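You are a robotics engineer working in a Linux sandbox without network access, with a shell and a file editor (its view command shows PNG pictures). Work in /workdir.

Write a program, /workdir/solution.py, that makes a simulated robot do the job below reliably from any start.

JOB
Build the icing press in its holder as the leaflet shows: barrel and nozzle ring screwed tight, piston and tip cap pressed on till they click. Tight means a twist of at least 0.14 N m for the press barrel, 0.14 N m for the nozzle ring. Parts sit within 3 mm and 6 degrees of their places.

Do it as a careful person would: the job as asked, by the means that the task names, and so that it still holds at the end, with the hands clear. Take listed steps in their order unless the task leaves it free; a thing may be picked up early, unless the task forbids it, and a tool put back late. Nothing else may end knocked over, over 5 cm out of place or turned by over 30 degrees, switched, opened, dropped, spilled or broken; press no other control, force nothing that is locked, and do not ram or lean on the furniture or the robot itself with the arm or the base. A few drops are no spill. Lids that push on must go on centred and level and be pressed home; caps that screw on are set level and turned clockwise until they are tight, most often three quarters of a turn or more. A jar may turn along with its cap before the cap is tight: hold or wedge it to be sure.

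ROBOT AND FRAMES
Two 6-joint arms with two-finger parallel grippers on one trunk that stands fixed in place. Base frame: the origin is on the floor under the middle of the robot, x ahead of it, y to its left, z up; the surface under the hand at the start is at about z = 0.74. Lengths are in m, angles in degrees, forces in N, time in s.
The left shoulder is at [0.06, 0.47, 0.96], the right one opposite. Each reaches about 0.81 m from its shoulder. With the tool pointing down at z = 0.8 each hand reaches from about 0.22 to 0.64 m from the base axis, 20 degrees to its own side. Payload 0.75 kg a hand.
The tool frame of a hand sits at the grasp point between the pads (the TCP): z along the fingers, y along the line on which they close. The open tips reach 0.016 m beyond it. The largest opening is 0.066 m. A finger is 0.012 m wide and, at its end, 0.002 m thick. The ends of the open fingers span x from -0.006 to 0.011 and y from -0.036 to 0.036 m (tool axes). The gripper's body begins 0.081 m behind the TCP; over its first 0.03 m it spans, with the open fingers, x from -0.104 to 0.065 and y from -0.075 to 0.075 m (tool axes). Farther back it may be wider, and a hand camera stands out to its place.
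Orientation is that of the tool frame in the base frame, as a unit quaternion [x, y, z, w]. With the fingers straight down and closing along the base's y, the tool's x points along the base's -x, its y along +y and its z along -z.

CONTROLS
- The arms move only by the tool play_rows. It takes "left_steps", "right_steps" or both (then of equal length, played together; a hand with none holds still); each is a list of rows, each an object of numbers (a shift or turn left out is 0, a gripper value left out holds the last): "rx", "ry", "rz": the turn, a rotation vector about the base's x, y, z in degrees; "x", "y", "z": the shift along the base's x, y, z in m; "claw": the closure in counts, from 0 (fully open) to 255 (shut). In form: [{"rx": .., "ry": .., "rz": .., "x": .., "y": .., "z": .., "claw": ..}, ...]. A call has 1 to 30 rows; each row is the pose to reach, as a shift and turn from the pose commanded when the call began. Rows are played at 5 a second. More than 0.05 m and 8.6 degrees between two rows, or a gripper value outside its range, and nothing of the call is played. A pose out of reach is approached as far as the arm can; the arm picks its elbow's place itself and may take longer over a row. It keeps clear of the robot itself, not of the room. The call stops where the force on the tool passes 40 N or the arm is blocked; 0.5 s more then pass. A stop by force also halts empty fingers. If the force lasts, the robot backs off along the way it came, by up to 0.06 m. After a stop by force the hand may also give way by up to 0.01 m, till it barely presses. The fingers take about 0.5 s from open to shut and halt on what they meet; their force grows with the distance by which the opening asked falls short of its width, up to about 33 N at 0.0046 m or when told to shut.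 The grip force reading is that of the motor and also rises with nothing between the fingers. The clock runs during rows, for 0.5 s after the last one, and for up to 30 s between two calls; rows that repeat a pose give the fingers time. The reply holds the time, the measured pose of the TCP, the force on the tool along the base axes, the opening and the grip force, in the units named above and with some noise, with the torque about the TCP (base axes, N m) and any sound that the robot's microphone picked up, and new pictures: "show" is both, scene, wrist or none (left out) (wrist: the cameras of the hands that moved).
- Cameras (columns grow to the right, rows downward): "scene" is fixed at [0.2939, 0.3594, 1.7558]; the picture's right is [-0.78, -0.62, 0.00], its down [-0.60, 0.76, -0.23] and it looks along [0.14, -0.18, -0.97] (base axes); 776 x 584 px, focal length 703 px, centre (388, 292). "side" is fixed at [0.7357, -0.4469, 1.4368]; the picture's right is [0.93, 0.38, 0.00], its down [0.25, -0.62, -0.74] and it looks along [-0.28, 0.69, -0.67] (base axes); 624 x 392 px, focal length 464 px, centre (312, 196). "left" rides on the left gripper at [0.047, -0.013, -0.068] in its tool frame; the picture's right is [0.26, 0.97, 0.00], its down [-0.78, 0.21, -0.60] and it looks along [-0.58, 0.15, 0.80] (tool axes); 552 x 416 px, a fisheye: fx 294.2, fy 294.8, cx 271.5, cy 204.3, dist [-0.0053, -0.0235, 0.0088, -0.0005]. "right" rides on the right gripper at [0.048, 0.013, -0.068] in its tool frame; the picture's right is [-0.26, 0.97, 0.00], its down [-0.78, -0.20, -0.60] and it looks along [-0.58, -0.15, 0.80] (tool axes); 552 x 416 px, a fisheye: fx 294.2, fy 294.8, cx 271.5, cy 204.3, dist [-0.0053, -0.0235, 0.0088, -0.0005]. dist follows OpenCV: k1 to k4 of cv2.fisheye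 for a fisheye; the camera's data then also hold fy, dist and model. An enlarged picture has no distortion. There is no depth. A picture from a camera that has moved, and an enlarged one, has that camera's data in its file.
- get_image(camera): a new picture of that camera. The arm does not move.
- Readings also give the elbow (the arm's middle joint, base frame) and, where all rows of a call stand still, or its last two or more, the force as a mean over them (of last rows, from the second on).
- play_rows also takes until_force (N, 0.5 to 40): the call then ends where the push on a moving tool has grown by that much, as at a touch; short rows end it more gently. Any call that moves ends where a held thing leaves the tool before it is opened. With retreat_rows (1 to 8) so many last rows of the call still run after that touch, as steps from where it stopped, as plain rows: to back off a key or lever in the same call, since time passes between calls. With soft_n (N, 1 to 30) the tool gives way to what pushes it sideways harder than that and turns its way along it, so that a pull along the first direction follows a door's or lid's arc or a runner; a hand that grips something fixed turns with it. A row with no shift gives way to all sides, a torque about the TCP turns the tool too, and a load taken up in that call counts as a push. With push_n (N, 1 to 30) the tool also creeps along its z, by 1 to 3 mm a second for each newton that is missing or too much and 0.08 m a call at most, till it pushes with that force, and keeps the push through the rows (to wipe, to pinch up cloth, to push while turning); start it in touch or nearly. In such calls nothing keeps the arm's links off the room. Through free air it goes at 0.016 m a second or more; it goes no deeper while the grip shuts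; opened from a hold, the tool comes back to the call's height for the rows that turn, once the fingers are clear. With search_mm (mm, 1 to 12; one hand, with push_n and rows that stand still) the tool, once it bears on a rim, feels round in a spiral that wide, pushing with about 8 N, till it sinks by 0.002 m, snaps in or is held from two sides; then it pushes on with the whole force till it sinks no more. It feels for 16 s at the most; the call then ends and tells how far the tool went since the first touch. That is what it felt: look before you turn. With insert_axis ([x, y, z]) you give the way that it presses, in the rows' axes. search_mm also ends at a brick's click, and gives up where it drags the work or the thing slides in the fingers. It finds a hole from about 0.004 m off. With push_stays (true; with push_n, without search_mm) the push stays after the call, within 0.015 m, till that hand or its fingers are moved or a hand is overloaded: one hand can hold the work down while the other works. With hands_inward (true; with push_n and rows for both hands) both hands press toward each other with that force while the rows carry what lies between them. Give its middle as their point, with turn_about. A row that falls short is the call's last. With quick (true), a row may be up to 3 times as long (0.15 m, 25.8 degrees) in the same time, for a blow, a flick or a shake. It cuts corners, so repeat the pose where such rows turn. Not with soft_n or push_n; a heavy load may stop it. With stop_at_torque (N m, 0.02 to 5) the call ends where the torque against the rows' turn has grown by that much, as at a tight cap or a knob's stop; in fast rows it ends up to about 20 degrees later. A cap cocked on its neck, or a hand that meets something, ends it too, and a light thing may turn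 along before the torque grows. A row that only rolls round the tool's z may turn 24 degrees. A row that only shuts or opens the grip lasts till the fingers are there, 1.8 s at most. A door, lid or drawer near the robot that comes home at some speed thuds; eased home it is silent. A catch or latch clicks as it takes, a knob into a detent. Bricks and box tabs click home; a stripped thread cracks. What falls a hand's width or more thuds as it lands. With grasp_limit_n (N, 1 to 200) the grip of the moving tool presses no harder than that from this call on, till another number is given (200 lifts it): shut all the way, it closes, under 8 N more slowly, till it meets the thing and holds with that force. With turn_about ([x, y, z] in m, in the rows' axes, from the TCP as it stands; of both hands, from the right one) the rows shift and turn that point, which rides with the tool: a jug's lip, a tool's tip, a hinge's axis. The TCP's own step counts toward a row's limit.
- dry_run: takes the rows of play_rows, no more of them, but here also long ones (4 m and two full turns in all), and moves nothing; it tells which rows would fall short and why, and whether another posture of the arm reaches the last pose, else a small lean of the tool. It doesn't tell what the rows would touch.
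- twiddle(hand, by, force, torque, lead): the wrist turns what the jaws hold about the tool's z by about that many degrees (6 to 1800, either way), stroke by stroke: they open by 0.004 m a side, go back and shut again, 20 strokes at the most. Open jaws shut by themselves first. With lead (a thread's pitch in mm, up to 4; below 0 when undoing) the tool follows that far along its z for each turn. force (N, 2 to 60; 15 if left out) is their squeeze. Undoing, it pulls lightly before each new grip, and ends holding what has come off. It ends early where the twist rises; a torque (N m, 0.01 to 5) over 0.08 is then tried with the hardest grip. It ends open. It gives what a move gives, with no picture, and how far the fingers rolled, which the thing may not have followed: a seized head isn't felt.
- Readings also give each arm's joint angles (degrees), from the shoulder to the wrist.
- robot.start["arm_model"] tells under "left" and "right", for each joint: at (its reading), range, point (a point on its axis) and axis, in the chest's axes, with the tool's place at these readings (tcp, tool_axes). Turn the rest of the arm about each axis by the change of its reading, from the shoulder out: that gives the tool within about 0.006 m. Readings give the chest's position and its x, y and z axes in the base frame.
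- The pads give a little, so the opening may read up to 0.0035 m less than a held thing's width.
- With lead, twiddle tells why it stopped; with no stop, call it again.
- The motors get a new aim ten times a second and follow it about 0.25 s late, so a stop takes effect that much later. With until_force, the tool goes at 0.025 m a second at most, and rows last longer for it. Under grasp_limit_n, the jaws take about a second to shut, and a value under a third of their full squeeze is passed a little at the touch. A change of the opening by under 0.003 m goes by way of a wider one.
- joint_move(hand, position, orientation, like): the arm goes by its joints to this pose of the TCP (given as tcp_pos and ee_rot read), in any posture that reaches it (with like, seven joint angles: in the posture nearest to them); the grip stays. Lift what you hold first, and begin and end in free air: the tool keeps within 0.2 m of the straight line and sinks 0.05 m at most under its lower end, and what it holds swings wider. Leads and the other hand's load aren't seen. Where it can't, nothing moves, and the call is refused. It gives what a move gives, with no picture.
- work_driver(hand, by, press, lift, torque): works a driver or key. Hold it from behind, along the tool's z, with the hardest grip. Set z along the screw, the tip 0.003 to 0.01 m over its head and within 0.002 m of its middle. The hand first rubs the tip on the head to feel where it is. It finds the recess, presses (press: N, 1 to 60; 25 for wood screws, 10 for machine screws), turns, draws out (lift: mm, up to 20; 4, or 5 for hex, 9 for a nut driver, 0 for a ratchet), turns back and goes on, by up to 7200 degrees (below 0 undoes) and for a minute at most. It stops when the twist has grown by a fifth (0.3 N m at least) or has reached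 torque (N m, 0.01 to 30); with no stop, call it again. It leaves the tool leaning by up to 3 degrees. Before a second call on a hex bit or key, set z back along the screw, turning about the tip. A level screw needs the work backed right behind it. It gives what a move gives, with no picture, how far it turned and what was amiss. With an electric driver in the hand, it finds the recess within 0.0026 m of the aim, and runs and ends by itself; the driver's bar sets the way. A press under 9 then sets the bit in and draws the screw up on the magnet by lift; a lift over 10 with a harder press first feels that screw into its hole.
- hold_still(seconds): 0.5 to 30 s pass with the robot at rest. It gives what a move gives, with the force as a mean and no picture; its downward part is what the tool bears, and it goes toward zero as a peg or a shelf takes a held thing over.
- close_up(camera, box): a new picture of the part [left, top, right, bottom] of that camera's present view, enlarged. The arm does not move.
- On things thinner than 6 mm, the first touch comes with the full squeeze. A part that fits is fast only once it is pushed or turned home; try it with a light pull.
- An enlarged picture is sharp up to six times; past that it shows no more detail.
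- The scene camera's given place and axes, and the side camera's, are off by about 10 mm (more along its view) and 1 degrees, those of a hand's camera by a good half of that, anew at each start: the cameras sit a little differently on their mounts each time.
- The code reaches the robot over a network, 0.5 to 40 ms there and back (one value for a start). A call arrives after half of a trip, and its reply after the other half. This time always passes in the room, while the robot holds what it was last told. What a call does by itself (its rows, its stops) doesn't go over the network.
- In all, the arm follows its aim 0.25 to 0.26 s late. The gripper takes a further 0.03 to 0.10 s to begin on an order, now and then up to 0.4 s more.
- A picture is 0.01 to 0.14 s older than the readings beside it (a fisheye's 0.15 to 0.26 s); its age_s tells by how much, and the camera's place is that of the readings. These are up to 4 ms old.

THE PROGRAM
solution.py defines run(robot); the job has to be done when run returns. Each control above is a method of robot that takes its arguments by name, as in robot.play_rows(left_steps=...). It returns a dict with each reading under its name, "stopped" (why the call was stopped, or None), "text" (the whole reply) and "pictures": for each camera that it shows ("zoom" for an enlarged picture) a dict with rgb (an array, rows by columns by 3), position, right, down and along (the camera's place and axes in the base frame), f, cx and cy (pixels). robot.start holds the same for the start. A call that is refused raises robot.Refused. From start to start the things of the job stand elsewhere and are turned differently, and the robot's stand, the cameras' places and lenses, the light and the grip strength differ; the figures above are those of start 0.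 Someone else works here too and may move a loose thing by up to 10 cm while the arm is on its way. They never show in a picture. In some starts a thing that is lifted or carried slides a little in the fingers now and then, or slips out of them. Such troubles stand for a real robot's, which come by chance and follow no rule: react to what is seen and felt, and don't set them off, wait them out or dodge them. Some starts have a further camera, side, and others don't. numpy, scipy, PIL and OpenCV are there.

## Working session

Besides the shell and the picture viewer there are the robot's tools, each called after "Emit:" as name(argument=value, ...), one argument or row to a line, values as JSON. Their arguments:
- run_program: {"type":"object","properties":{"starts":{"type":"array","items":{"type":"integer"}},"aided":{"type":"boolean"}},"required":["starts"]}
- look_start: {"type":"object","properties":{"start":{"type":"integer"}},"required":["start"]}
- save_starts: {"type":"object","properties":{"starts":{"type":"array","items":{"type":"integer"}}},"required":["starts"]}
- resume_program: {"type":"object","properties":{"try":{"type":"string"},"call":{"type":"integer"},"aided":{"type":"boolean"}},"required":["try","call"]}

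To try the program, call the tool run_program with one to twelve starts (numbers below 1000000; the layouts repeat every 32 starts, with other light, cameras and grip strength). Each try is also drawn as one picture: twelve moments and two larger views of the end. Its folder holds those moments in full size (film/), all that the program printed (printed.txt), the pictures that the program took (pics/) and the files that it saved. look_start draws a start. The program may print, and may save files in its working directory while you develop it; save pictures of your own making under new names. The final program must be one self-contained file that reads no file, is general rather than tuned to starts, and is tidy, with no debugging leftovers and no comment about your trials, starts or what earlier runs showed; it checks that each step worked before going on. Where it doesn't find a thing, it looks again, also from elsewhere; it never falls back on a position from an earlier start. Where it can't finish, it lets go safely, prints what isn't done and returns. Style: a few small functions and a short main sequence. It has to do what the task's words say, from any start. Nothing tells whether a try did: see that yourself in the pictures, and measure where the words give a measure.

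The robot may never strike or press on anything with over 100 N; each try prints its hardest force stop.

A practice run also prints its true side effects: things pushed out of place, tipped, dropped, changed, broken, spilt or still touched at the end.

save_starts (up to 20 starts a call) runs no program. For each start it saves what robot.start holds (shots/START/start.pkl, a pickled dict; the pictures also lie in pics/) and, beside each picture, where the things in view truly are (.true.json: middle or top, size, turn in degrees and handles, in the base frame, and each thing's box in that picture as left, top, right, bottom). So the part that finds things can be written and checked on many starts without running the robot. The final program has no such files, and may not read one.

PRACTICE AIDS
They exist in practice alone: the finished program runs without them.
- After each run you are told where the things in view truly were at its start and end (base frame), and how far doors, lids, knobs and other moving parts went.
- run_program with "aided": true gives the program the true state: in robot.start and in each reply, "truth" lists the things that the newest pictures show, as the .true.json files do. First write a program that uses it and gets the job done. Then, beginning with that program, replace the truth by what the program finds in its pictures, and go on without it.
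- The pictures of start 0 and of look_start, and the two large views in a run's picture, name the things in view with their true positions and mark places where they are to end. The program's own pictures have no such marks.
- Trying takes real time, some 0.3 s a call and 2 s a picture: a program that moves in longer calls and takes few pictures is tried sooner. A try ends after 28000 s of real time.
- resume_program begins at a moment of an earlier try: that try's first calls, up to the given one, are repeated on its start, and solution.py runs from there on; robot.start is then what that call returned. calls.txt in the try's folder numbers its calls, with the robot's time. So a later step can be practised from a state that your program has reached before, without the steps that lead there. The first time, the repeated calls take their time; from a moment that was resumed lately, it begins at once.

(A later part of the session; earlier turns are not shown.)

```bash
cd /workdir && cat src/e_bench.py src/f_plan.py
```

```text
# ---------------------------------------------------------------- what is where

class Bench:
    """The robot and what it knows about the things on the table."""

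    def __init__(self, robot):
        self.robot = robot
        self.arms = [Arm(robot, side) for side in ("left", "right")]
        self.things = {name: Frame(pose(), None, solids, name) for name, solids in SOLIDS.items()}
        self.clutter = [Frame(pose(), None, solids, name) for name, solids in CLUTTER.items()]
        self.holder, self.done = self.things["holder"], []
        self.cameras = {name: Frame(camera_pose(robot.start["pictures"][name]))
                        for name in ("scene", "side") if name in robot.start["pictures"]}

    def known(self):
        return [thing for thing in self.things.values() if thing.home is not None]

    def held(self, arm):
        return [thing for thing in self.things.values() if thing.parent is arm.tool]

    def pick(self, arm, thing):
        """Notes that the fingers have closed on a thing, which centres it between them."""
        thing.put(thing.T, arm.tool)
        thing.local[1, 3] -= apply(thing.local, (0, 0, PARTS[thing.name].grip))[1]

    def release(self, thing, base):
        """Notes that a thing was let go on the table, or on a base, where it rights and centres itself."""
        thing.put(thing.T, base)
        if base:
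            thing.local = upright(thing.local)
            thing.local[:2, 3] = 0

    def tick_off(self, thing):
        self.done.append(thing)
        if PARTS[thing.name].fastening:
            thing.local = up(PARTS[thing.name].seat)

    def picture(self, name, camera):
        reply = self.robot.get_image(camera=name)
        return View(reply["pictures"][name], camera)

    def close_up(self, name, view, points, margin):
        """An enlarged view of these points and a margin (m) round them."""
        pixels = view.project(points)
        half = np.ptp(pixels, axis=0) / 2 + margin * view.scale(points).max()
        half = view.size * np.clip((half / view.size).max(), 1 / 12, 0.49)
        middle = ((pixels.min(0) + pixels.max(0)) / 2).clip(half, view.size - half)
        frame = np.r_[middle - half, middle + half].astype(int).tolist()
        return View(self.robot.close_up(camera=name, box=frame)["pictures"]["zoom"], view.camera)

    def overview(self, name):
        """A picture from a fixed camera, whose pose is first brought in line with the things already known."""
        view = self.picture(name, self.cameras[name])
        if len(self.known()) > 3:
            slide_camera(view, view.camera, self.known(), (), 3 * DEG, 3 * MM, np.arange(-2, 3) * DEG)
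            fit([view], self.known(), {view.camera: doubt(15, 1.5)}, (), (10, 6, 4))
        return view

    def leeway(self, thing):
        """How far a thing may be from where it is believed to be."""
        if not thing.parent:
            return doubt((1.5, 1.5, 0.05), (0, 0, 1.5)) if thing is self.holder else doubt((3, 3, 0.05), (0, 0, 12))
        if thing in self.done:
            play = 0.05 if PARTS[thing.name].fastening else 0.5
            return doubt((play, play, 0.05), (play, play, 12))
        if thing.rides_on(self.holder):
            return doubt((1.5, 1.5, 2), (3, 3, 12))
        nip = inv(thing.local) @ pose(TIP)
        R = nip[:3, :3]
        carry = np.block([[R, np.cross(nip[:3, 3], R, axis=0)], [0 * R, R]])
        return carry @ doubt((2.5, 0.3, 2.5), (0.8, 6, 2)) @ carry.T

    def look(self, arm, *targets):
        """Fits the hand and all things to what the hand's camera shows, with a closer look at each target."""
        things = self.known()
        for thing in things:
            if thing in self.done or not thing.parent:
                thing.local = upright(thing.local)
                thing.local[2, 3] = PARTS[thing.name].seat if thing.parent else TABLE
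        standing, doubts = [thing for thing in things if thing.parent is not arm.tool], {thing: self.leeway(thing) for thing in things}
        for _ in range(3):
            arm.rest()
            wide, doubts[arm.tool] = self.picture(arm.side, arm.camera), arm.doubt()
            believed = {frame: frame.local for frame in doubts}
            take_bearings(wide, arm, standing, things + arm.hand)
            views = [wide] + [self.close_up(arm.side, wide, corners(target), 5 * MM) for target in targets]
            if norm(wide.along - views[-1].along) < 0.1 * DEG:
                break
        fit([wide], standing, {frame: doubts[frame] for frame in doubts if not frame.parent}, things + arm.hand, (5, 3), believed)
        fit(views, things, doubts, arm.hand, (2.5, 1.2), believed)
        if targets[0].seen < 0.85:
            refit(views, targets[0], believed[targets[0]], doubts[targets[0]], things + arm.hand)
            fit(views, things, doubts, arm.hand, (1.2,), believed)
        if any(thing.seen > 0.5 for thing in standing):
            arm.learn()
        else:
            for frame in [arm.tool, *standing]:
                frame.local = believed[frame]
        return views


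def take_bearings(view, arm, landmarks, others):
    """Roughly places the tool by the landmarks in its camera's view, searching as widely as its pose is in doubt."""
    believed, leeway, results = arm.tool.local, arm.doubt(), []
    spread = np.sqrt(np.diag(leeway)) @ [1.5, 1.5, 1.5, 0.3, 0.3, 0.3]
    if spread > DEG:
        slide_camera(view, arm.tool, landmarks, others, 2.5 * spread, 3 * MM, spread * np.linspace(-1.5, 1.5, 7))
        for arm.tool.local, reaches in ((believed, (5,)), (arm.tool.local, (5,)), (arm.tool.local, (12, 5))):
            fit([view], landmarks, {arm.tool: leeway}, others, reaches, {arm.tool: believed})
            results.append((sum(thing.seen * thing.in_sight for thing in landmarks), arm.tool.local))
        arm.tool.local = max(results, key=lambda result: result[0])[1]


def corners(thing):
    return apply(thing.T, np.vstack([solid.corner for solid in thing.solids]))


def find_mount(bench, arm):
    """Finds how the camera sits on the hand from where it sees the fingers."""
    view, given = bench.picture(arm.side, arm.camera), arm.camera.local
    edges = EdgeMap(view, 4)

    def match(shift):
        arm.camera.local = given @ pose(np.array(shift) * MM)
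        return edges.slide([Trace(view, finger, arm.hand) for finger in arm.fingers], 7)[0]

    match(max((s for s in itertools.product(range(-12, 13, 4), repeat=3) if np.abs(s).sum() <= 24), key=match))
    fit([view], arm.fingers, {arm.camera: doubt((4, 4, 8), 0.4)}, arm.hand, (8, 6, 4, 3, 2, 1.5, 1), {arm.camera: given})


def facing(arm, bearing, distance, height, turn=0.0, tilt=0.0):
    """A pose of the tool, told as seen from the shoulder."""
    return (pose((*arm.shoulder[:2], height), (0, 0, bearing)) @ pose((distance, 0, 0), (0, 0, turn)) @ pitched(np.pi - tilt))


def parked(arm, outward=15 * DEG):
    return facing(arm, np.sign(arm.shoulder[1]) * outward, 0.22, 1.02)


# ---------------------------------------------------------------- choosing grasps and ways

TILTS = np.array([0, 12, 24, 34, 44, -12, -24, -34]) * DEG
TURNS = np.arange(24) * 15 * DEG
PALM = np.array([[-30, -77, -111, 45, 77, -81], [35, -33, -111, 74, 33, -64], [-106, -50, -160, 0, 50, -95],
                 [-48, -48, -245, 48, 48, -111]]) * MM
FINGER = np.array([[-8, 0, -5, 14, 10, 16], [-17, 0, -28, 19, 20, -5], [-29, 0, -81, 33, 29, -28]]) * MM
FOREARM = np.array([[-50, -50, -50, 50, 50, 330]]) * MM
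BASE_PLATE = np.array([(0.19, y, 0.8) for y in np.arange(-0.6, 0.6, 0.02)])
SPARE = 16 * MM


def grasp(part, tilt, turn):
    """The tool's pose in the frame of the part that it holds."""
    nip = TIP + [3.6 * MM * np.clip(tilt / (25 * DEG), -1, 1), 0, 0]
    return pose((0, 0, part.grip + 1.5 * MM * abs(np.sin(tilt))), (0, 0, turn)) @ pitched(np.pi - tilt) @ pose(-nip)


def obstacles(bench, but):
    points = np.vstack([BASE_PLATE] + [shrunk(thing, 2, (1, 0.75, 0.5)) for thing in bench.known() if thing not in but]
                       + [shrunk(thing, 1, np.linspace(0.05, 1, 9)) for thing in bench.clutter if thing.home is not None])
    return points[np.unique(np.rint(points / (8 * MM)), axis=0, return_index=True)[1]]


def shrunk(thing, axis, shares):
    """Points all over a thing: its edges, scaled along one axis by each share."""
    points = np.vstack([solid.corner[::2] for solid in thing.solids])
    return apply(thing.T, np.vstack([points * np.where(np.arange(3) == axis, share, 1) for share in shares]))


def gap(boxes, points):
    """The least distance between boxes (rows of two opposite corners) and points."""
    beyond = np.maximum(boxes[:, None, :3] - points, points - boxes[:, None, 3:])
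    return (norm(beyond.clip(0), axis=-1) + beyond.max(-1).clip(None, 0)).min(initial=1)


def room(arm, q, width, points, load=()):
    """How far the arm, and the points of a load in its hand, stay from the points and from the table."""
    T, fore = arm.true_pose(q), links(arm.shoulder + arm.error[8:11], q + arm.error[:6])[1]
    near = apply(inv(T), points[norm(points - apply(T, (0, 0, -0.1)), axis=1) < 0.25])
    gaps = [gap(PALM, near), gap(FINGER, np.c_[near[:, 0], abs(near[:, 1]) - width / 2, near[:, 2]]) + 5 * MM,
            gap(FOREARM, apply(inv(fore), points[points[:, 2] > TABLE + 0.06])),
            np.minimum(PALM[:, :3] * T[2, :3], PALM[:, 3:] * T[2, :3]).sum(1).min() + T[2, 3] - TABLE + 5 * MM]
    if len(load):
        gaps.append(gap(np.r_[load.min(0), load.max(0)][None], near))
    return min(gaps)


def strain(arm, T, width, points, rise):
    """What speaks against working with the tool at this pose and up to rise above it; over 100 rules it out."""
    low, high = arm.joints_for(T), arm.joints_for(up(rise) @ T)
    margin = min((np.minimum(low, high) - LOWEST).min(), (HIGHEST - np.maximum(low, high)).min()) / DEG
    if margin < 0 or abs(high - low).max() > 60 * DEG:
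        return 1000 + norm(T[:3, 3] - HAND * T[:3, 2] - arm.shoulder) / MM - margin
    free = room(arm, low, width, points) / MM
    return (8 * np.exp(-margin / 5) + 12 * np.exp((20 * DEG - min(low[2], high[2], low[4])) / (12 * DEG))
            + 150 * np.exp(-max(free, -5) / 5) + abs(low[3]) + 0.5 * abs(low[5]))


def strains(arm, part, where, points, rise):
    """Strain for each tilt and turn of the grasp on a part that stands at this pose."""
    width = min(part.width + SPARE, OPEN)
    return np.array([[strain(arm, where @ grasp(part, tilt, turn), width, points, rise) + 3 * abs(tilt) for turn in TURNS]
                     for tilt in TILTS])


def best_grasp(part, taking, leaving):
    """Strain, tilt and turn of the best grasp, from the strains at both ends of a carry."""
    leaving = np.minimum(leaving, np.roll(leaving, len(TURNS) // 2, 1)) if part.name == "head" else leaving.min(1, keepdims=True)
    i, j = np.unravel_index((taking + leaving).argmin(), taking.shape)
    return (taking + leaving)[i, j], TILTS[i], TURNS[j]


def free_spots(points, radius):
    """A few places between the arms where there is room to put something down."""
    grid = np.array([(x, y, TABLE) for x in np.arange(0.25, 0.53, 0.02) for y in np.arange(-0.2, 0.21, 0.02)])
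    free = norm(grid[:, None, :2] - points[:, :2], axis=-1).min(1) - radius
    worth, spots = 2 * np.minimum(free, 0.06) - np.hypot(grid[:, 0] - 0.06, abs(grid[:, 1]) + 0.47), []
    for i in np.argsort(-worth):
        if free[i] > 0.015 and len(spots) < 6 and all(norm(grid[i] - spot) > 0.07 for spot in spots):
            spots.append(grid[i])
    return spots


def plan_carry(bench, thing, seat, rise):
    """Arm, grasp and goal of the next carry: the seat if one arm can do it all, else a spot for taking it anew."""
    part, points = PARTS[thing.name], obstacles(bench, [thing])
    taking = {arm: strains(arm, part, thing.T, points, 0.06) for arm in bench.arms}
    leaving = {arm: strains(arm, part, seat, points, rise) for arm in bench.arms}
    plans = [(*best_grasp(part, taking[arm], leaving[arm]), arm, None) for arm in bench.arms]
    first, second = (min(bench.arms, key=lambda arm: table[arm].min()) for table in (taking, leaving))
    if min(plan[0] for plan in plans) > 30:
        radius = norm((corners(thing) - thing.place)[:, :2], axis=1).max()
        for spot in free_spots(points, radius):
            there = {arm: strains(arm, part, pose(spot), points, 0.06) for arm in {first, second}}
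            for k in range(len(TURNS) // 2 if thing.name == "head" else 1):
                cost, tilt, turn = best_grasp(part, taking[first], np.roll(there[first], -k, 1))
                cost += 15 + best_grasp(part, np.roll(there[second], -k, 1), leaving[second])[0]
                plans.append((cost, tilt, turn, first, pose(spot, (0, 0, TURNS[k]))))
    cost, tilt, turn, arm, spot = min(plans, key=lambda plan: plan[0])
    if cost > 200:
        raise Setback(f"no arm can bring the {thing.name} to its place")
    return arm, grasp(part, tilt, turn), spot


def best_heading(bench, arm, thing, goal, rise):
    """The turn about the upright at which the held thing is best brought to the goal."""
    points, held = obstacles(bench, [thing]), inv(thing.local)
    return min((0, np.pi) if thing.name == "head" else TURNS,
               key=lambda turn: strain(arm, goal @ yawed(turn) @ held, min(arm.width + SPARE, OPEN), points, rise))


def plan_strokes(bench, thing):
    """Arm, tilt, first heading and sweep of the clockwise strokes that turn a thing most easily."""
    part, points, plans = PARTS[thing.name], obstacles(bench, [thing]), []
    for arm in bench.arms:
        for tilt, row in zip(TILTS, strains(arm, part, pose(thing.place), points, 0.06)):
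            for first in np.flatnonzero(row < 60):
                costs = row[first - np.arange(len(row))]
                for count in range(2, np.r_[costs < 60, False].argmin()):
                    plans.append((np.mean(costs[:count + 1] ** 2) ** 0.5 + 100 / count + 15 * abs(tilt), arm, tilt, TURNS[first], TURNS[count]))
    if not plans:
        raise Setback(f"no arm can turn the {thing.name}")
    return min(plans, key=lambda plan: plan[0])[1:]


def travel(bench, arm, goal):
    """Takes the tool up, across and down to a pose, high enough to clear everything."""
    held = bench.held(arm)
    points, load = obstacles(bench, held), apply(inv(arm.tool.T), corners(held[0])) if held else ()

    def above(T, height):
        return arm.joints_for(up(height - T[2, 3]) @ T).clip(LOWEST, HIGHEST)

    def merit(height):
        way = np.linspace(above(arm.tool.T, height), above(goal, height), 20)
        return min(0.035, *(room(arm, q, arm.width, points, load) for q in way)) - 0.02 * height

    lowest = max(arm.tool.place[2], goal[2, 3])
    height = max(np.arange(lowest, max(1.12, lowest + 0.01), 0.03), key=merit)
    arm.glide([above(arm.tool.T, z) for z in np.linspace(arm.tool.place[2], height, 4)[1:]]
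              + [above(goal, z) for z in np.linspace(height, goal[2, 3], 4)])


def park(bench, arm, outward=15 * DEG):
    if norm(arm.tool.place - parked(arm, outward)[:3, 3]) > 0.06:
        travel(bench, arm, parked(arm, outward))


def stand_off(bench, arm, T, target):
    """This pose of the tool, drawn back and lifted over the parts if the camera would look past the target from there."""
    def aside(T):
        return unit(apply(inv(T @ arm.camera.local), target))[1] < -np.sin(27 * DEG)

    if aside(T):
        lowest = min(apply(T, point)[2] for point in [TIP] + [thing.local[:3, 3] for thing in bench.held(arm)])
        T = up(max(TABLE + 0.125 - lowest, 0)) @ T
    back = pose(-0.01 * unit((T @ arm.camera.local)[:3, 2] * [1, 1, 0]))
    while aside(T) and strain(arm, back @ T, 0, BASE_PLATE, 0) < 100:
        T = back @ T
    return T
```

```bash
cd /workdir && cat src/g_survey.py src/h_steps.py
```

```text
# ---------------------------------------------------------------- finding things

# In the order of searching: tint, fineness of the outline (mm), the turns to try (degrees), and the stretch of x to search.
SOUGHT = {"leaflet": ("white", 8, range(-40, 41, 4), (0.6, 1.0)), "biscuit tin": ("white", 6, [0], (0.3, 0.9)),
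          "cake tin": ("dark", 5, [0], (0.3, 0.9)), "holder": ("grey", 3.5, range(0, 180, 6), None),
          "head": ("white", 3, range(0, 180, 8), None), "barrel": ("teal", 2, [0], None), "plunger": ("teal", 2, [0], None),
          "ring": ("white", 1.5, [0], None), "piston": ("white", 1.5, [0], None), "seal": ("red", 1.5, [0], None),
          "cap": ("yellow", 1.5, [0], None), "nozzle": ("grey", 1.5, [0], None)}
FAINT = {"cake tin": 0.34, "biscuit tin": 0.5}


def table_grid(step, xs=(0.2, 0.8), ys=(-0.45, 0.68)):
    return np.array([(x, y, TABLE) for x in np.arange(xs[0] + step / 2, xs[1], step) for y in np.arange(ys[0] + step / 2, ys[1], step)])


def tints(view):
    """Where the picture has each of the things' colours, judged against the table's grey."""
    pixels, lab = view.project(table_grid(0.02, (0.28, 0.66), (-0.25, 0.55))), cv2.GaussianBlur(view.lab, (0, 0), 0.8)
    columns, rows = pixels[view.shows(pixels)].astype(int).T
    grey = np.median(lab[rows, columns], 0)
    light, red, yellow = np.moveaxis((lab - grey) / (grey[0] + 16), -1, 0)
    masks = {"white": (light > 0.45) & (yellow < 0.4), "dark": light < -0.15, "teal": red < -0.15, "red": red > 0.35,
             "yellow": yellow > 0.7, "grey": light < 0.3}
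    return {tint: cv2.dilate(mask.astype(np.uint8), np.ones((7, 7))) for tint, mask in masks.items()}


def blot(mask, view, points, margin):
    """Clears from the mask what these points cover, and a margin (m) round it."""
    hull = cv2.convexHull(view.project(points).clip(-3000, 3000).astype(np.int32))
    cv2.fillConvexPoly(mask, hull, 0)
    cv2.polylines(mask, [hull], True, 0, 1 + int(2 * margin * view.scale(points).mean()))


def candidates(view, thing, mask):
    """The poses on the table at which a thing's outline matches the masked picture best."""
    _, grain, turns, xs = SOUGHT[thing.name]
    step = np.clip(3 * grain * MM * (view.camera.place[2] - TABLE) / HEIGHT[thing.name], 0.03, 0.15)
    places = table_grid(step, xs, (-0.6, 0.85)) if xs else table_grid(step)
    starts = [pose(place, (0, 0, turn * DEG)) for place in places for turn in turns]
    found = []
    for score, T in slide_body(view, thing, starts, 0.7 * step, grain * MM, mask):
        if len(found) < 5 and score > 0.09 and all(norm((T - other)[:3, 3]) > 0.02 for other in found):
            around = np.ones_like(mask)
            blot(around, view, corners(Frame(T, None, thing.solids)), 0)
            found += [T] * (cv2.mean(mask, 1 - around)[0] > 0.55)
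    return found


def confirm(bench, camera, view, thing, T):
    """Fits a thing to a closer picture of this place. Tells whether it is there."""
    grain, riders = SOUGHT[thing.name][1], [other for other in bench.known() if other.rides_on(thing)]
    thing.put(T)
    closer = view if thing in bench.clutter else bench.close_up(camera, view, corners(thing), 10 * MM)
    reaches = np.geomspace(4 * grain, grain if thing in bench.clutter else 2, 4)
    fit([closer], [thing], {thing: doubt((4 * grain, 4 * grain, 12), (0.5, 0.5, 5))}, riders, reaches)
    thing.put(upright(pose(view.on_level(view.project(thing.place), TABLE) - thing.place) @ thing.T))
    return thing.seen > FAINT.get(thing.name, 0.6)


def spot(bench, camera, view, sought):
    """Finds what it can of the sought things in a camera's view, and gives the rest."""
    masks, free, missed = tints(view), np.ones(view.size[::-1], np.uint8), []
    for arm in bench.arms:
        if arm.side == camera:
            for piece in arm.hand:
                blot(free, view, corners(piece), MM)
        else:
            _, fore, tool = links(arm.shoulder, arm.q)
            for limb in itertools.pairwise([arm.shoulder - [0, 0, 0.2], arm.shoulder, fore[:3, 3], apply(fore, (0, 0, FORE)), tool[:3, 3]]):
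                blot(free, view, np.array(limb), 0.03)
    for thing in bench.known() + bench.clutter:
        if thing.home is not None and not any(thing.rides_on(other) for other in sought):
            blot(free, view, corners(thing), 5 * MM)
    for thing in sorted(sought, key=lambda thing: list(SOUGHT).index(thing.name)):
        before = thing.T
        if any(confirm(bench, camera, view, thing, T) for T in candidates(view, thing, free * masks[SOUGHT[thing.name][0]])):
            thing.home = thing.T
            blot(free, view, np.vstack([corners(other) for other in [thing, *bench.known()] if other.rides_on(thing)]), 5 * MM)
        else:
            thing.put(before)
            missed.append(thing)
    return missed


def lookouts(bench, arm):
    """A few poses from which the hand's camera overlooks the table."""
    way = np.mean([thing.place for thing in bench.known() for _ in thing.solids], 0) - arm.shoulder
    bearing, distance = np.arctan2(way[1], way[0]), norm(way[:2])
    return [facing(arm, bearing + swing * DEG, np.clip(distance - short, 0.25, 0.5), height, turn * DEG, tilt * DEG)
            for swing, short, height, turn, tilt in ((0, 0.22, 1.02, 0, 0), (-14, 0.16, 0.98, 40, 0), (14, 0.2, 0.97, -45, 15))]


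def survey(bench, needed):
    """Finds everything that stands on the table anew, looking from ever other places while a needed thing is missing.

    An arm that has not yet looked over the table does so too, and thereby learns its errors before it goes near anything.
    """
    sought = [thing for thing in bench.things.values() if not thing.parent] + [thing for thing in bench.clutter if thing.home is None]
    for camera, outward in itertools.product(bench.cameras, (15 * DEG, -60 * DEG)):
        if set(needed) & set(sought):
            for arm in bench.arms:
                park(bench, arm, outward)
            sought = spot(bench, camera, bench.overview(camera), sought)
    for arm in bench.arms:
        park(bench, arm)
    for arm in bench.arms[::-1]:
        if bench.known() and (set(needed) & set(sought) or not arm.error.any()):
            for lookout in lookouts(bench, arm):
                arm.glide([arm.joints_for(lookout)])
                sought = spot(bench, arm.side, bench.look(arm, bench.known()[0])[0], sought)
            park(bench, arm)
    if set(needed) & set(sought):
        raise Setback("not found: " + ", ".join(thing.name for thing in needed if thing in sought))


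# ---------------------------------------------------------------- handling

THREAD, PITCH = 6 * MM, 3 * MM
TIGHT, SNUG, PRESS = 0.36, 0.22, 15
NUDGES = round_axis(0.55 * MM * np.sqrt(np.arange(-1, 11).clip(0)), 0, 2.4 * np.arange(12))
WIGGLE = (0, -1, -2, -1, 0, 1, 2, 1)


def slide_to(arm, goal, step=8 * MM, within=1.2 * MM):
    """Takes the tool straight up or down to the pose, in short corrected steps."""
    height = arm.tool.place[2] - goal[2, 3]
    for rest in np.linspace(height, 0, 2 + int(abs(height) / step))[1:]:
        arm.settle(up(rest) @ goal, within, 4)


def behold(bench, arm, thing, *bases):
    """Looks at a thing and at what it goes on, and a little round about if they are not just where they are believed to be."""
    wide = bench.look(arm, thing, *bases)[0]
    needed = [thing] + [bench.holder] * (bool(bases) and bench.holder.in_sight > 100)
    if any(body.seen < 0.55 for body in needed):
        for body in needed:
            if body.seen < 0.55 and not body.parent:
                for _, T in slide_body(wide, body, [body.T], 25 * MM, 1.5 * MM, None, arm.hand):
                    body.put(T)
        bench.look(arm, thing, *bases)
    for body in needed:
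        if body.seen < 0.45:
            raise Setback(f"the {body.name} is not where it should be")


def headroom(bench, thing):
    """How far the fingertips have to rise from a grip on the thing to be over all that stands there."""
    there = [other for other in bench.things.values() if norm((other.place - thing.place)[:2]) < 15 * MM]
    return max(corners(other)[:, 2].max() for other in there) - thing.place[2] - PARTS[thing.name].grip


def reach_round(bench, arm, thing, hold):
    """Brings the open fingers down round a thing; hold gives the tool's pose from where the thing is seen."""
    for other in bench.arms:
        if other is not arm:
            park(bench, other)
    arm.point, over = TIP, headroom(bench, thing)
    arm.open(PARTS[thing.name].width + SPARE)
    travel(bench, arm, stand_off(bench, arm, up(over + 45 * MM) @ hold(), thing.place))
    behold(bench, arm, thing)
    travel(bench, arm, up(over + 18 * MM) @ hold())
    arm.settle(up(over + 15 * MM) @ hold(), 2 * MM)
    behold(bench, arm, thing)
    slide_to(arm, up(2 * MM) @ hold())


def grip(arm, thing, goal, force):
    arm.settle(goal, 0.7 * MM)
    arm.rest(255, rows=3, grasp_limit_n=force)
    if not -4.5 * MM < arm.width - PARTS[thing.name].width < 3 * MM:
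        raise Setback(f"the fingers have not got the {thing.name}")


def take(bench, arm, thing, hold):
    """Picks a thing up."""
    reach_round(bench, arm, thing, lambda: thing.T @ hold)
    grip(arm, thing, thing.T @ hold, 20)
    thing.home = thing.home if thing.parent else thing.T
    bench.pick(arm, thing)
    slide_to(arm, up(30 * MM) @ arm.tool.T, 16 * MM, 3 * MM)
    behold(bench, arm, thing)


def lower(arm, goal, part, rest, force):
    """Lets the held part down in line with the tool's goal. Where it catches above rest, it is wiggled under a growing push."""
    centre, push, phase = apply(goal, arm.point), 0.0, 0
    height = -arm.miss(goal)[0][2]
    while push < (force if height > rest or force > PRESS else 1) and height > -6 * MM and phase < 60 and not arm.clicked:
        wiggle = (1.5 if part.name == "head" and height < 28 * MM else 12) * DEG
        turned = up(height) @ pose(centre, (0, 0, wiggle * WIGGLE[phase % len(WIGGLE)])) @ pose(-centre) @ goal
        arm.bear(turned if arm.reaches(turned) else goal, (2 if push > 0.4 else 3) * MM, push)
        before, height = height, -arm.miss(goal)[0][2]
        if before - height > 0.7 * MM:
            push /= 2
        else:
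            push, phase = 0.5 + 1.125 * push, phase + (height > rest)


def bring(bench, arm, thing, seat, entry, fastening=None):
    """Carries the held thing over the seat, lines it up just above where it enters, and lets it down, anew if it catches."""
    heading = yawed(best_heading(bench, arm, thing, upright(seat.T), entry + 25 * MM))
    base, arm.clicked = [seat.parent] if seat.parent else [], False
    rest, force = {None: (1.6 * MM, 7), "screw": (THREAD + 1.8 * MM, 7), "press": (3 * MM, PRESS + 3)}[fastening]

    def goal(height):
        arm.point = thing.local[:3, 3]
        return arm.leaned(up(height) @ upright(seat.T) @ heading @ inv(thing.local))

    travel(bench, arm, stand_off(bench, arm, goal(entry + 25 * MM), seat.place))
    behold(bench, arm, thing, *base)
    travel(bench, arm, goal(entry + 14 * MM))
    for count, nudge in enumerate(NUDGES):
        arm.settle(goal(entry + 6 * MM), 1.5 * MM)
        behold(bench, arm, thing, *base)
        arm.settle(pose(nudge) @ goal(entry + 2 * MM))
        lower(arm, pose(nudge) @ goal(0), PARTS[thing.name], rest, force + count / 2)
        arm.relax()
        if not arm.clicked:
            behold(bench, arm, thing)
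        entry = max(thing.place[2] - seat.place[2], 0)
        if arm.clicked if fastening == "press" else entry < rest + 0.25 * MM * count:
            return
    raise Setback(f"the {thing.name} does not go home")


def let_go(bench, arm, thing):
    arm.point = TIP
    arm.open(PARTS[thing.name].width + SPARE)
    slide_to(arm, up(headroom(bench, thing) + 15 * MM) @ arm.tool.T, within=2 * MM)
    behold(bench, arm, thing)


def sits(thing, above=1.8 * MM, askew=5 * DEG):
    """Whether a part was last seen on its seat, no more than so far above it and askew."""
    part = PARTS[thing.name]
    return bool(thing.parent and thing.parent.name == part.base and norm(thing.local[:2, 3]) < 5 * MM
                and -3 * MM < thing.local[2, 3] - part.seat < above and thing.T[2, 2] > np.cos(askew))


def fetch(bench, part):
    """Brings a part onto its seat, by way of the table if need be."""
    thing, base = bench.things[part.name], bench.things[part.base]
    seat = Frame(up(part.seat), base)
    built = [other for other in bench.known() if other.parent and other is not thing]
    entry = max([5 * MM] + [other.place[2] + HEIGHT[other.name] - seat.place[2] for other in built])
    for _ in range(3):
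        arm, hold, place = plan_carry(bench, thing, upright(seat.T), entry + 25 * MM)
        take(bench, arm, thing, hold)
        if place is None:
            bring(bench, arm, thing, seat, entry, part.fastening)
            bench.release(thing, base)
            if part.fastening == "press":
                bench.tick_off(thing)
            return let_go(bench, arm, thing)
        put_down(bench, arm, thing, place)


def put_down(bench, arm, thing, place):
    bring(bench, arm, thing, Frame(place), 0)
    bench.release(thing, None)
    let_go(bench, arm, thing)


def stroke(arm, start, axis, sweep):
    """Turns the tool clockwise from its start round an upright axis, bearing lightly on the work. Tells whether that is tight."""
    turn, snug, tight = 0.0, 0, 0
    arm.point = apply(inv(start), (*axis[:2], apply(start, TIP)[2]))
    while turn < sweep:
        turn = min(turn + (1 if tight else 12 if turn and arm.twisting() < 0.15 else 3.5) * DEG, sweep)
        goal = pose(axis, (0, 0, -turn)) @ pose(-axis) @ start
        goal[2, 3] = arm.tool.place[2] - 0.3 * MM
        arm.glide([arm.joints_for(goal)], arm.push_for([0, 0, -4]))
        shift, lean = arm.miss(goal)
        arm.correct(shift * [1, 1, 0], lean * [1, 1, 0])
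        snug, tight = (snug + 1) * (arm.twisting() > SNUG), (tight + 1) * (arm.twisting() > TIGHT)
        if tight > 1 or snug > 11 or arm.twisting() > 1.5 * TIGHT:
            return True
    return False


def screw(bench, part):
    """Turns a part that sits on its thread, stroke by stroke, till it is down and tight."""
    thing, tight = bench.things[part.name], 0
    arm, tilt, first, sweep = plan_strokes(bench, thing)

    def axis():
        return thing.place + (bench.holder.place - thing.place) * [0.5, 0.5, 0]

    def hold(turn=first):
        return pose(axis()) @ grasp(part, tilt, turn)

    reach_round(bench, arm, thing, hold)
    for _ in range(2 + int(1000 * DEG / sweep)):
        grip(arm, thing, hold(), 30)
        tight = min(tight + 1, 3) * stroke(arm, hold(), axis(), sweep)
        arm.relax()
        arm.open(part.width + SPARE)
        thing.local[2, 3] = max(thing.local[2, 3] - PITCH * sweep / (2 * np.pi), part.seat)
        behold(bench, arm, thing)
        if tight and sits(thing, (0.8 + 0.5 * tight) * MM):
            bench.tick_off(thing)
            return let_go(bench, arm, thing)
        back = (twist(hold() @ inv(arm.tool.T))[5] + 5 * DEG) % (2 * np.pi)
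        for turn in np.linspace(first - back, first, 2 + int(back * (0.5 + 10 * abs(tilt))))[1:]:
            arm.settle(hold(turn), 2 * MM, 2)
    raise Setback(f"the {part.name} does not get tight")


def withdraw(bench, arm):
    """Puts back what the hand still holds, and takes it clear of the work."""
    arm.relax()
    for thing in bench.held(arm):
        try:
            behold(bench, arm, thing)
            put_down(bench, arm, thing, thing.home)
        except Setback:
            thing.put(thing.home)
    arm.open(arm.width + SPARE)
    park(bench, arm)


def attempt(bench, part):
    thing = bench.things[part.name]
    missed = [other for other in bench.known() if not other.parent and other.in_sight > 60 and other.seen < 0.2]
    if missed:
        survey(bench, missed)
    leeway = (THREAD + 5 * MM, 15 * DEG) if part.fastening == "screw" else ()
    if part.fastening == "press" or not sits(thing, *leeway):
        fetch(bench, part)
    if part.fastening == "screw" and sits(thing, *leeway):
        screw(bench, part)
    elif not part.fastening and sits(thing):
        bench.tick_off(thing)


def mount(bench, part):
    """Does one step of the leaflet, starting it afresh after a setback."""
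    thing = bench.things[part.name]
    for _ in range(6):
        try:
            attempt(bench, part)
        except Setback as setback:
            print(f"{setback}; trying again")
            for arm in bench.arms:
                withdraw(bench, arm)
            if thing.seen < 0.45 and thing not in bench.done:
                thing.put(thing.home)
            survey(bench, [thing, bench.holder])
        if thing in bench.done:
            return
    raise Setback(f"the {part.name} could not be fitted")


def get_ready(bench):
    for arm in bench.arms:
        arm.reset_aim(arm.joints_for(parked(arm)))
        arm.rest()
        find_mount(bench, arm)
    survey(bench, bench.things.values())


def run(robot):
    bench, to_do = Bench(robot), list(PARTS)
    try:
        get_ready(bench)
        while to_do:
            mount(bench, PARTS[to_do[0]])
            print(f"{to_do.pop(0)}: fitted")
    except (Setback, robot.Refused) as trouble:
        print(f"{trouble}; not done: {', '.join(to_do)}")
    for arm in bench.arms:
        with contextlib.suppress(Setback, robot.Refused):
            withdraw(bench, arm)
```

```bash
cd /workdir; cat mk sm lg; cat dev/hooks.py dev/x7.py dev/x4.py dev/ed.py; ls dev; ls runs | tail -30
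```

```text
#!/bin/bash
# mk [extra files]: concatenates src + dev hooks + extras into solution.py
cd /workdir; cat src/*.py dev/hooks.py "$@" > solution.py; python -m py_compile solution.py
#!/bin/bash
# sm RUN: one-paragraph summary of each try
for d in /workdir/runs/$1*; do echo "== $(basename $d) $(grep -E 'CHECKPOINT|SETBACK|CRASH|Error|Refused|END|heard|stopped' $d/log.txt | sed -E "s/^\[([0-9]+) [0-9]+s r[0-9]+\] /\1:/; s/CHECKPOINT //; s/REPLY //; s/'heard': //; s/[{}']//g" | cut -c1-110 | head -${2:-24} | tr '\n' ' ') lowers=$(grep -c lowered $d/log.txt)"; done
#!/bin/bash
# lg RUN [from] [count]: compact log
sed 's/inhand/ih/; s/ [0-9]*s r[0-9]*\]/]/; s/TRUE/T/g; s/\.0\b//g; s/look/L/' /workdir/runs/$1*/log.txt | awk -v f=${2:-0} '{n=substr($1,2)+0} n>=f || $1 !~ /^\[/' | head -${3:-60} | cut -c1-${W:-210}

# ---- development hooks
import time as _t, pickle as _pk, os as _os
_LOG=open('log.txt','w',buffering=1); _T0=_t.time(); _S=dict(n=0,calls=0,truth={},t=0)
np.set_printoptions(formatter={'float':lambda x:f'{x:.1f}'},linewidth=250)
NAMES={'press leaflet':'leaflet','press holder':'holder','plunger':'plunger','winged press head':'head','piston':'piston','piston seal':'seal','press barrel':'barrel','star nozzle':'nozzle','nozzle ring':'ring','tip cap':'cap'}
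def log(*a): print(f"[{_S['calls']} {_S['t']:.0f}s r{_t.time()-_T0:.0f}]",*a,file=_LOG)
def mmdeg(T): return twist(T)/np.r_[[MM]*3,[DEG]*3]
def lean(T): return np.r_[T[:3,3]/MM,T[:2,2]/DEG]
def draw(view,bodies,others=(),size=460):
    tr=[Trace(view,b,[*bodies,*others]) for b in bodies]; tr=[t.measure(1.2*MM) for t in tr if len(t.points)>3]
    k=size/view.size.max()
    im=cv2.warpAffine(view.rgb,np.array([[k,0,0],[0,k,0]]),(size,size),flags=cv2.INTER_CUBIC)
    for t in tr:
        g,b=t.misfit(.2*MM)
        for u,ok in zip(t.pixels,b>.5): cv2.circle(im,tuple(np.rint(u*k*16).astype(int).tolist()),14,(0,255,0) if ok else (255,0,255),-1,cv2.LINE_AA,4)
    return im
class Spy:
    def __init__(s,r): s._r=r; s.start=r.start; s.Refused=r.Refused; s.note(r.start)
    def note(s,o):
        for t in o.get('truth') or []: _S['truth'][NAMES.get(t['name'],t['name'])]=t
        _S['t']=o.get('time_s',_S['t'])
        x={k:v for k,v in o.items() if not k.startswith(('left','right','chest')) and k not in('text','time_s','truth','pictures','arm_model') and v}
        if x: log('REPLY',x)
    def __getattr__(s,n):
        def f(**k):
            o=getattr(s._r,n)(**k); _S['calls']+=1; s.note(o); return o
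        return f
def _wrap(owner,name,after):
    g=owner if isinstance(owner,dict) else None
    if g is not None and name not in g: return
    f=g[name] if g is not None else getattr(owner,name)
    def w(*a,**k):
        r=f(*a,**k); after(r,*a,**k); return r
    if g is not None: g[name]=w
    else: setattr(owner,name,w)
def _tr(th):
    t=_S['truth'].get(th.name);h=_S['truth'].get('holder')
    return f" TRUE {(np.array(t['centre'][:2])-h['centre'][:2])/MM} z{(t['foot_top_z'][0]-TABLE)/MM:.0f} tilt{t['tilt']}" if t and h else ''
def _look(views,b,arm,*targets,**k):
    _S['n']+=1; o=pose(-b.holder.place)
    log(f"look{_S['n']}",arm.side[0],f'w{arm.width/MM:.1f}',' | '.join(f"{t.name} {t.seen:.2f}/{t.in_sight} {lean(o@t.T)}"+(f" inhand {lean(t.local)}" if t.parent is arm.tool else '')+_tr(t) for t in targets),' '.join(f'{t.name[:3]}{t.seen:.1f}' for t in b.things.values() if t.in_sight>25 and (t.seen<.5 or t is b.holder and len(targets)>1)))
    if views:
        _os.makedirs('dbg',exist_ok=True)
        cv2.imwrite(f"dbg/{_S['n']}.jpg",np.hstack([draw(v,[*b.things.values(),*arm.fingers],arm.hand) for v in views])[...,::-1])
_wrap(Bench,'look',_look)
G=globals()
_wrap(G,'calibrate',lambda r,b,a:log('calib',a.side,a.error[:6]/DEG,a.error[6:8],a.error[8:14]/MM,a.error[14:]/DEG))
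_wrap(G,'find_mount',lambda r,b,a:log('mount',a.side,mmdeg(a.camera.local),[float(round(f.seen,2)) for f in a.fingers]))
_wrap(G,'plan_carry',lambda r,b,t,*a:log('PLAN',t.name,r[0].side,f'tilt {np.degrees(np.arcsin(-r[1][2,0])):.0f}',r[0].joints_for(t.T@r[1])/DEG,None if r[2] is None else mmdeg(r[2])))
_wrap(G,'lower',lambda r,a,g,*x,**k:log(f'lowered',r,-a.miss(g)[0]/MM,a.force))
_wrap(G,'stroke',lambda r,a,*x,**k:log(f'stroke',r,f'{a.twisting():.2f}',a.force))
_wrap(G,'plan_strokes',lambda r,b,t:log('STROKES',t.name,r[0].side,np.array(r[1:])/DEG))
def _frames(b): return {**b.things,**{c.name:c for c in b.clutter},**b.cameras,**{a.side:a.tool for a in b.arms},**{a.side+'cam':a.camera for a in b.arms}}
def checkpoint(b,tag):
    fr=_frames(b);nm={id(f):n for n,f in fr.items()}
    st=dict(fr={n:(f.local,nm.get(id(f.parent)),f.home) for n,f in fr.items()},done=[t.name for t in b.done],truth=_S['truth'],calls=_S['calls'],
            arms=[{k:v for k,v in vars(a).items() if isinstance(v,(np.ndarray,float))} for a in b.arms])
    _pk.dump(st,open(f"ck/{_S['calls']}.pkl",'wb'))
    if tag: log('CHECKPOINT',tag)
_os.makedirs('ck',exist_ok=True)
def restore(robot,path):
    st=_pk.load(open(path,'rb'));sp=Spy(robot);real=sp.start;sp.start=_pk.load(open(f"/workdir/shots/{int(path.split('_start')[1].split('/')[0])%32}/start.pkl",'rb'));b=Bench(sp);fr=_frames(b)
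    for n,(T,p,*h) in st['fr'].items(): fr[n].local,fr[n].parent,fr[n].home=T,fr.get(p),(h or [T])[0]
    b.done=[b.things[n] for n in st.get('done',[n for n in PARTS if b.things[n].rides_on(b.holder)])]
    _S['truth']=st['truth'];_S['calls']=st['calls'];r=sp.hold_still(seconds=.5)
    for a,v in zip(b.arms,st['arms']): vars(a).update(v);a.read(r);a.meant=a.q if a.meant is None else a.meant
    return b
_wrap(G,'mount',lambda r,b,p:checkpoint(b,p.name))
_wrap(Bench,'look',lambda r,b,*a,**k:checkpoint(b,None))
_wrap(G,'confirm',lambda r,b,c,v,t,T:log('confirm',c,t.name,r,f'{t.seen:.2f}/{t.in_sight}',t.place[:2]/MM,(_S['truth'].get(t.name) or {}).get('centre')))
_wrap(G,'survey',lambda r,b,n:[log('calib',a.side,a.error[:6]/DEG,a.error[6:8],a.error[8:14]/MM,a.error[14:]/DEG) for a in b.arms])
_wrap(Setback,'__init__',lambda r,s,m:log('SETBACK',m))
_PL=open('plays.txt','w',buffering=1)
_wrap(Arm,'play',lambda r,a,*x,**k:print(_S['calls'],int(a.side=='right'),*np.r_[a.aim/DEG,a.q/DEG,a.force,a.torque,a.width/MM,0,a.tool.place/MM,a.twisting()].round(3),file=_PL))
import traceback as _tb
_run=run
def run(robot):
    try: _run(Spy(robot))
    except Exception: log('CRASH',_tb.format_exc(limit=-4))
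    log('END')
def carry_on(robot,path,first=None):
    try:
        b=restore(robot,'/workdir/runs/'+path);names=list(PARTS)
        if first: first(b)
        for n in names[len(b.done):]: mount(b,PARTS[n])
        for a in b.arms: withdraw(b,a)
    except Exception: log('CRASH',_tb.format_exc(limit=-4))
    log('END')
def run(robot):
  try:
    b=Bench(Spy(robot));get_ready(b);rs=np.random.RandomState(int(b.holder.place[0]*1e6))
    for n in sorted(PARTS,key=lambda n:-HEIGHT[n]):
      t=b.things[n]
      try:
        pts=obstacles(b,[t]);c,a,i=min(((s.min(),a,s.argmin()) for a in b.arms for s in [strains(a,PARTS[n],t.T,pts,.06)]),key=lambda x:x[0])
        take(b,a,t,grasp(PARTS[n],TILTS[i//24],TURNS[i%24]));h=rs.uniform(.03,.16)
        a.glide([a.joints_for(up(h)@a.tool.T)]);q=a.joints_for(a.tool.T);q[0]+=rs.uniform(-5,5)*DEG;q[5]+=rs.uniform(-20,20)*DEG
        a.glide([q],claw=int(255*(1-(PARTS[n].width+2*MM)/OPEN)));t.put(t.home);b.robot.get_image(camera='scene');park(b,a);b.robot.get_image(camera='scene');x=_S['truth'][n]
        log('DROP',n,f"h{h*1e3+30:.0f} tilt{x['tilt']} z{(x['centre'][2]-TABLE)*1e3:.0f}");t.put(pose(b.holder.place+(np.array(x['centre'])-_S['truth']['holder']['centre'])*[1,1,0]))
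      except Setback: t.put(t.home);a.open(OPEN);park(b,a)
    checkpoint(b,'dropped');v=b.picture('scene',b.cameras['scene']);out={}
    for n in PARTS:
        out[n]=(b.close_up('scene',v,b.things[n].place+np.array([[0,0,.02]]),.02+(.06 if n in('head','barrel','plunger') else .025)),_S['truth'][n],b.things[n].place)
    d=lambda v:{k:x for k,x in vars(v).items() if k not in('camera','lab')}
    _pk.dump(dict(cam=b.cameras['scene'].T,wide=d(v),parts={n:(d(z),t,p) for n,(z,t,p) in out.items()}),open('drops.pkl','wb'))
  except Exception: log('CRASH',_tb.format_exc(limit=-3))
def run(robot):
    def f(b):
        for t in b.done: t.local=up(PARTS[t.name].seat)
    carry_on(robot,'024_start14/ck/1403.pkl',f)
import re
def sub(path,a,b):
    import glob
    path=glob.glob(f'/workdir/src/{path}*.py')[0] if len(path)==1 else path
    s=open(path).read(); assert a in s,(path,a); open(path,'w').write(s.replace(a,b))
def redef(path,name,new):
    """replaces a def (top level or method) by new text; empty text deletes it"""
    import glob
    path=glob.glob(f'/workdir/src/{path}*.py')[0] if len(path)==1 else path
    L=open(path).read().split('\n'); i=[k for k,l in enumerate(L) if re.match(rf' *(def|class) {name}[(:]',l)]; assert len(i)==1,(name,i); i=i[0]
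    ind=len(L[i])-len(L[i].lstrip()); j=i+1
    while j<len(L) and (not L[j].strip() or len(L[j])-len(L[j].lstrip())>ind): j+=1
    e=j
    while not L[e-1].strip(): e-=1
    L[i:(e if new else j)]=new.strip('\n').split('\n') if new else []
    open(path,'w').write('\n'.join(L))
ba.py
base0.py
dbg.py
dims.py
dz.py
ed.py
fr.py
hooks.py
k1.py
k2.py
k3.py
kin0.py
layouts.py
ll.py
m1.pkl
m1.py
m2.py
m3.pkl
m3.py
m4.py
m5.pkl
m5.py
m6.py
m7.py
m8.py
mont.py
mounts.pkl
n1.py
n2.py
reach.py
rp.py
s0.py
s1.py
s2.py
s3.py
s4.py
s5.py
sol_028.py
sol_029.py
ve.py
x1.py
x2.py
x3.py
x4.py
x5.py
x6.py
x7.py
020_start14
021_start14
022_start14
023_start14
024_start14
025_start14
026_start14
027_start14
028_start0
028_start10
028_start13
028_start16
028_start28
028_start5
029_start1
029_start19
029_start2
029_start23
029_start26
029_start29
029_start3
029_start31
029_start8
029_start9
030_start11
030_start12
030_start15
030_start4
030_start6
030_start7
```

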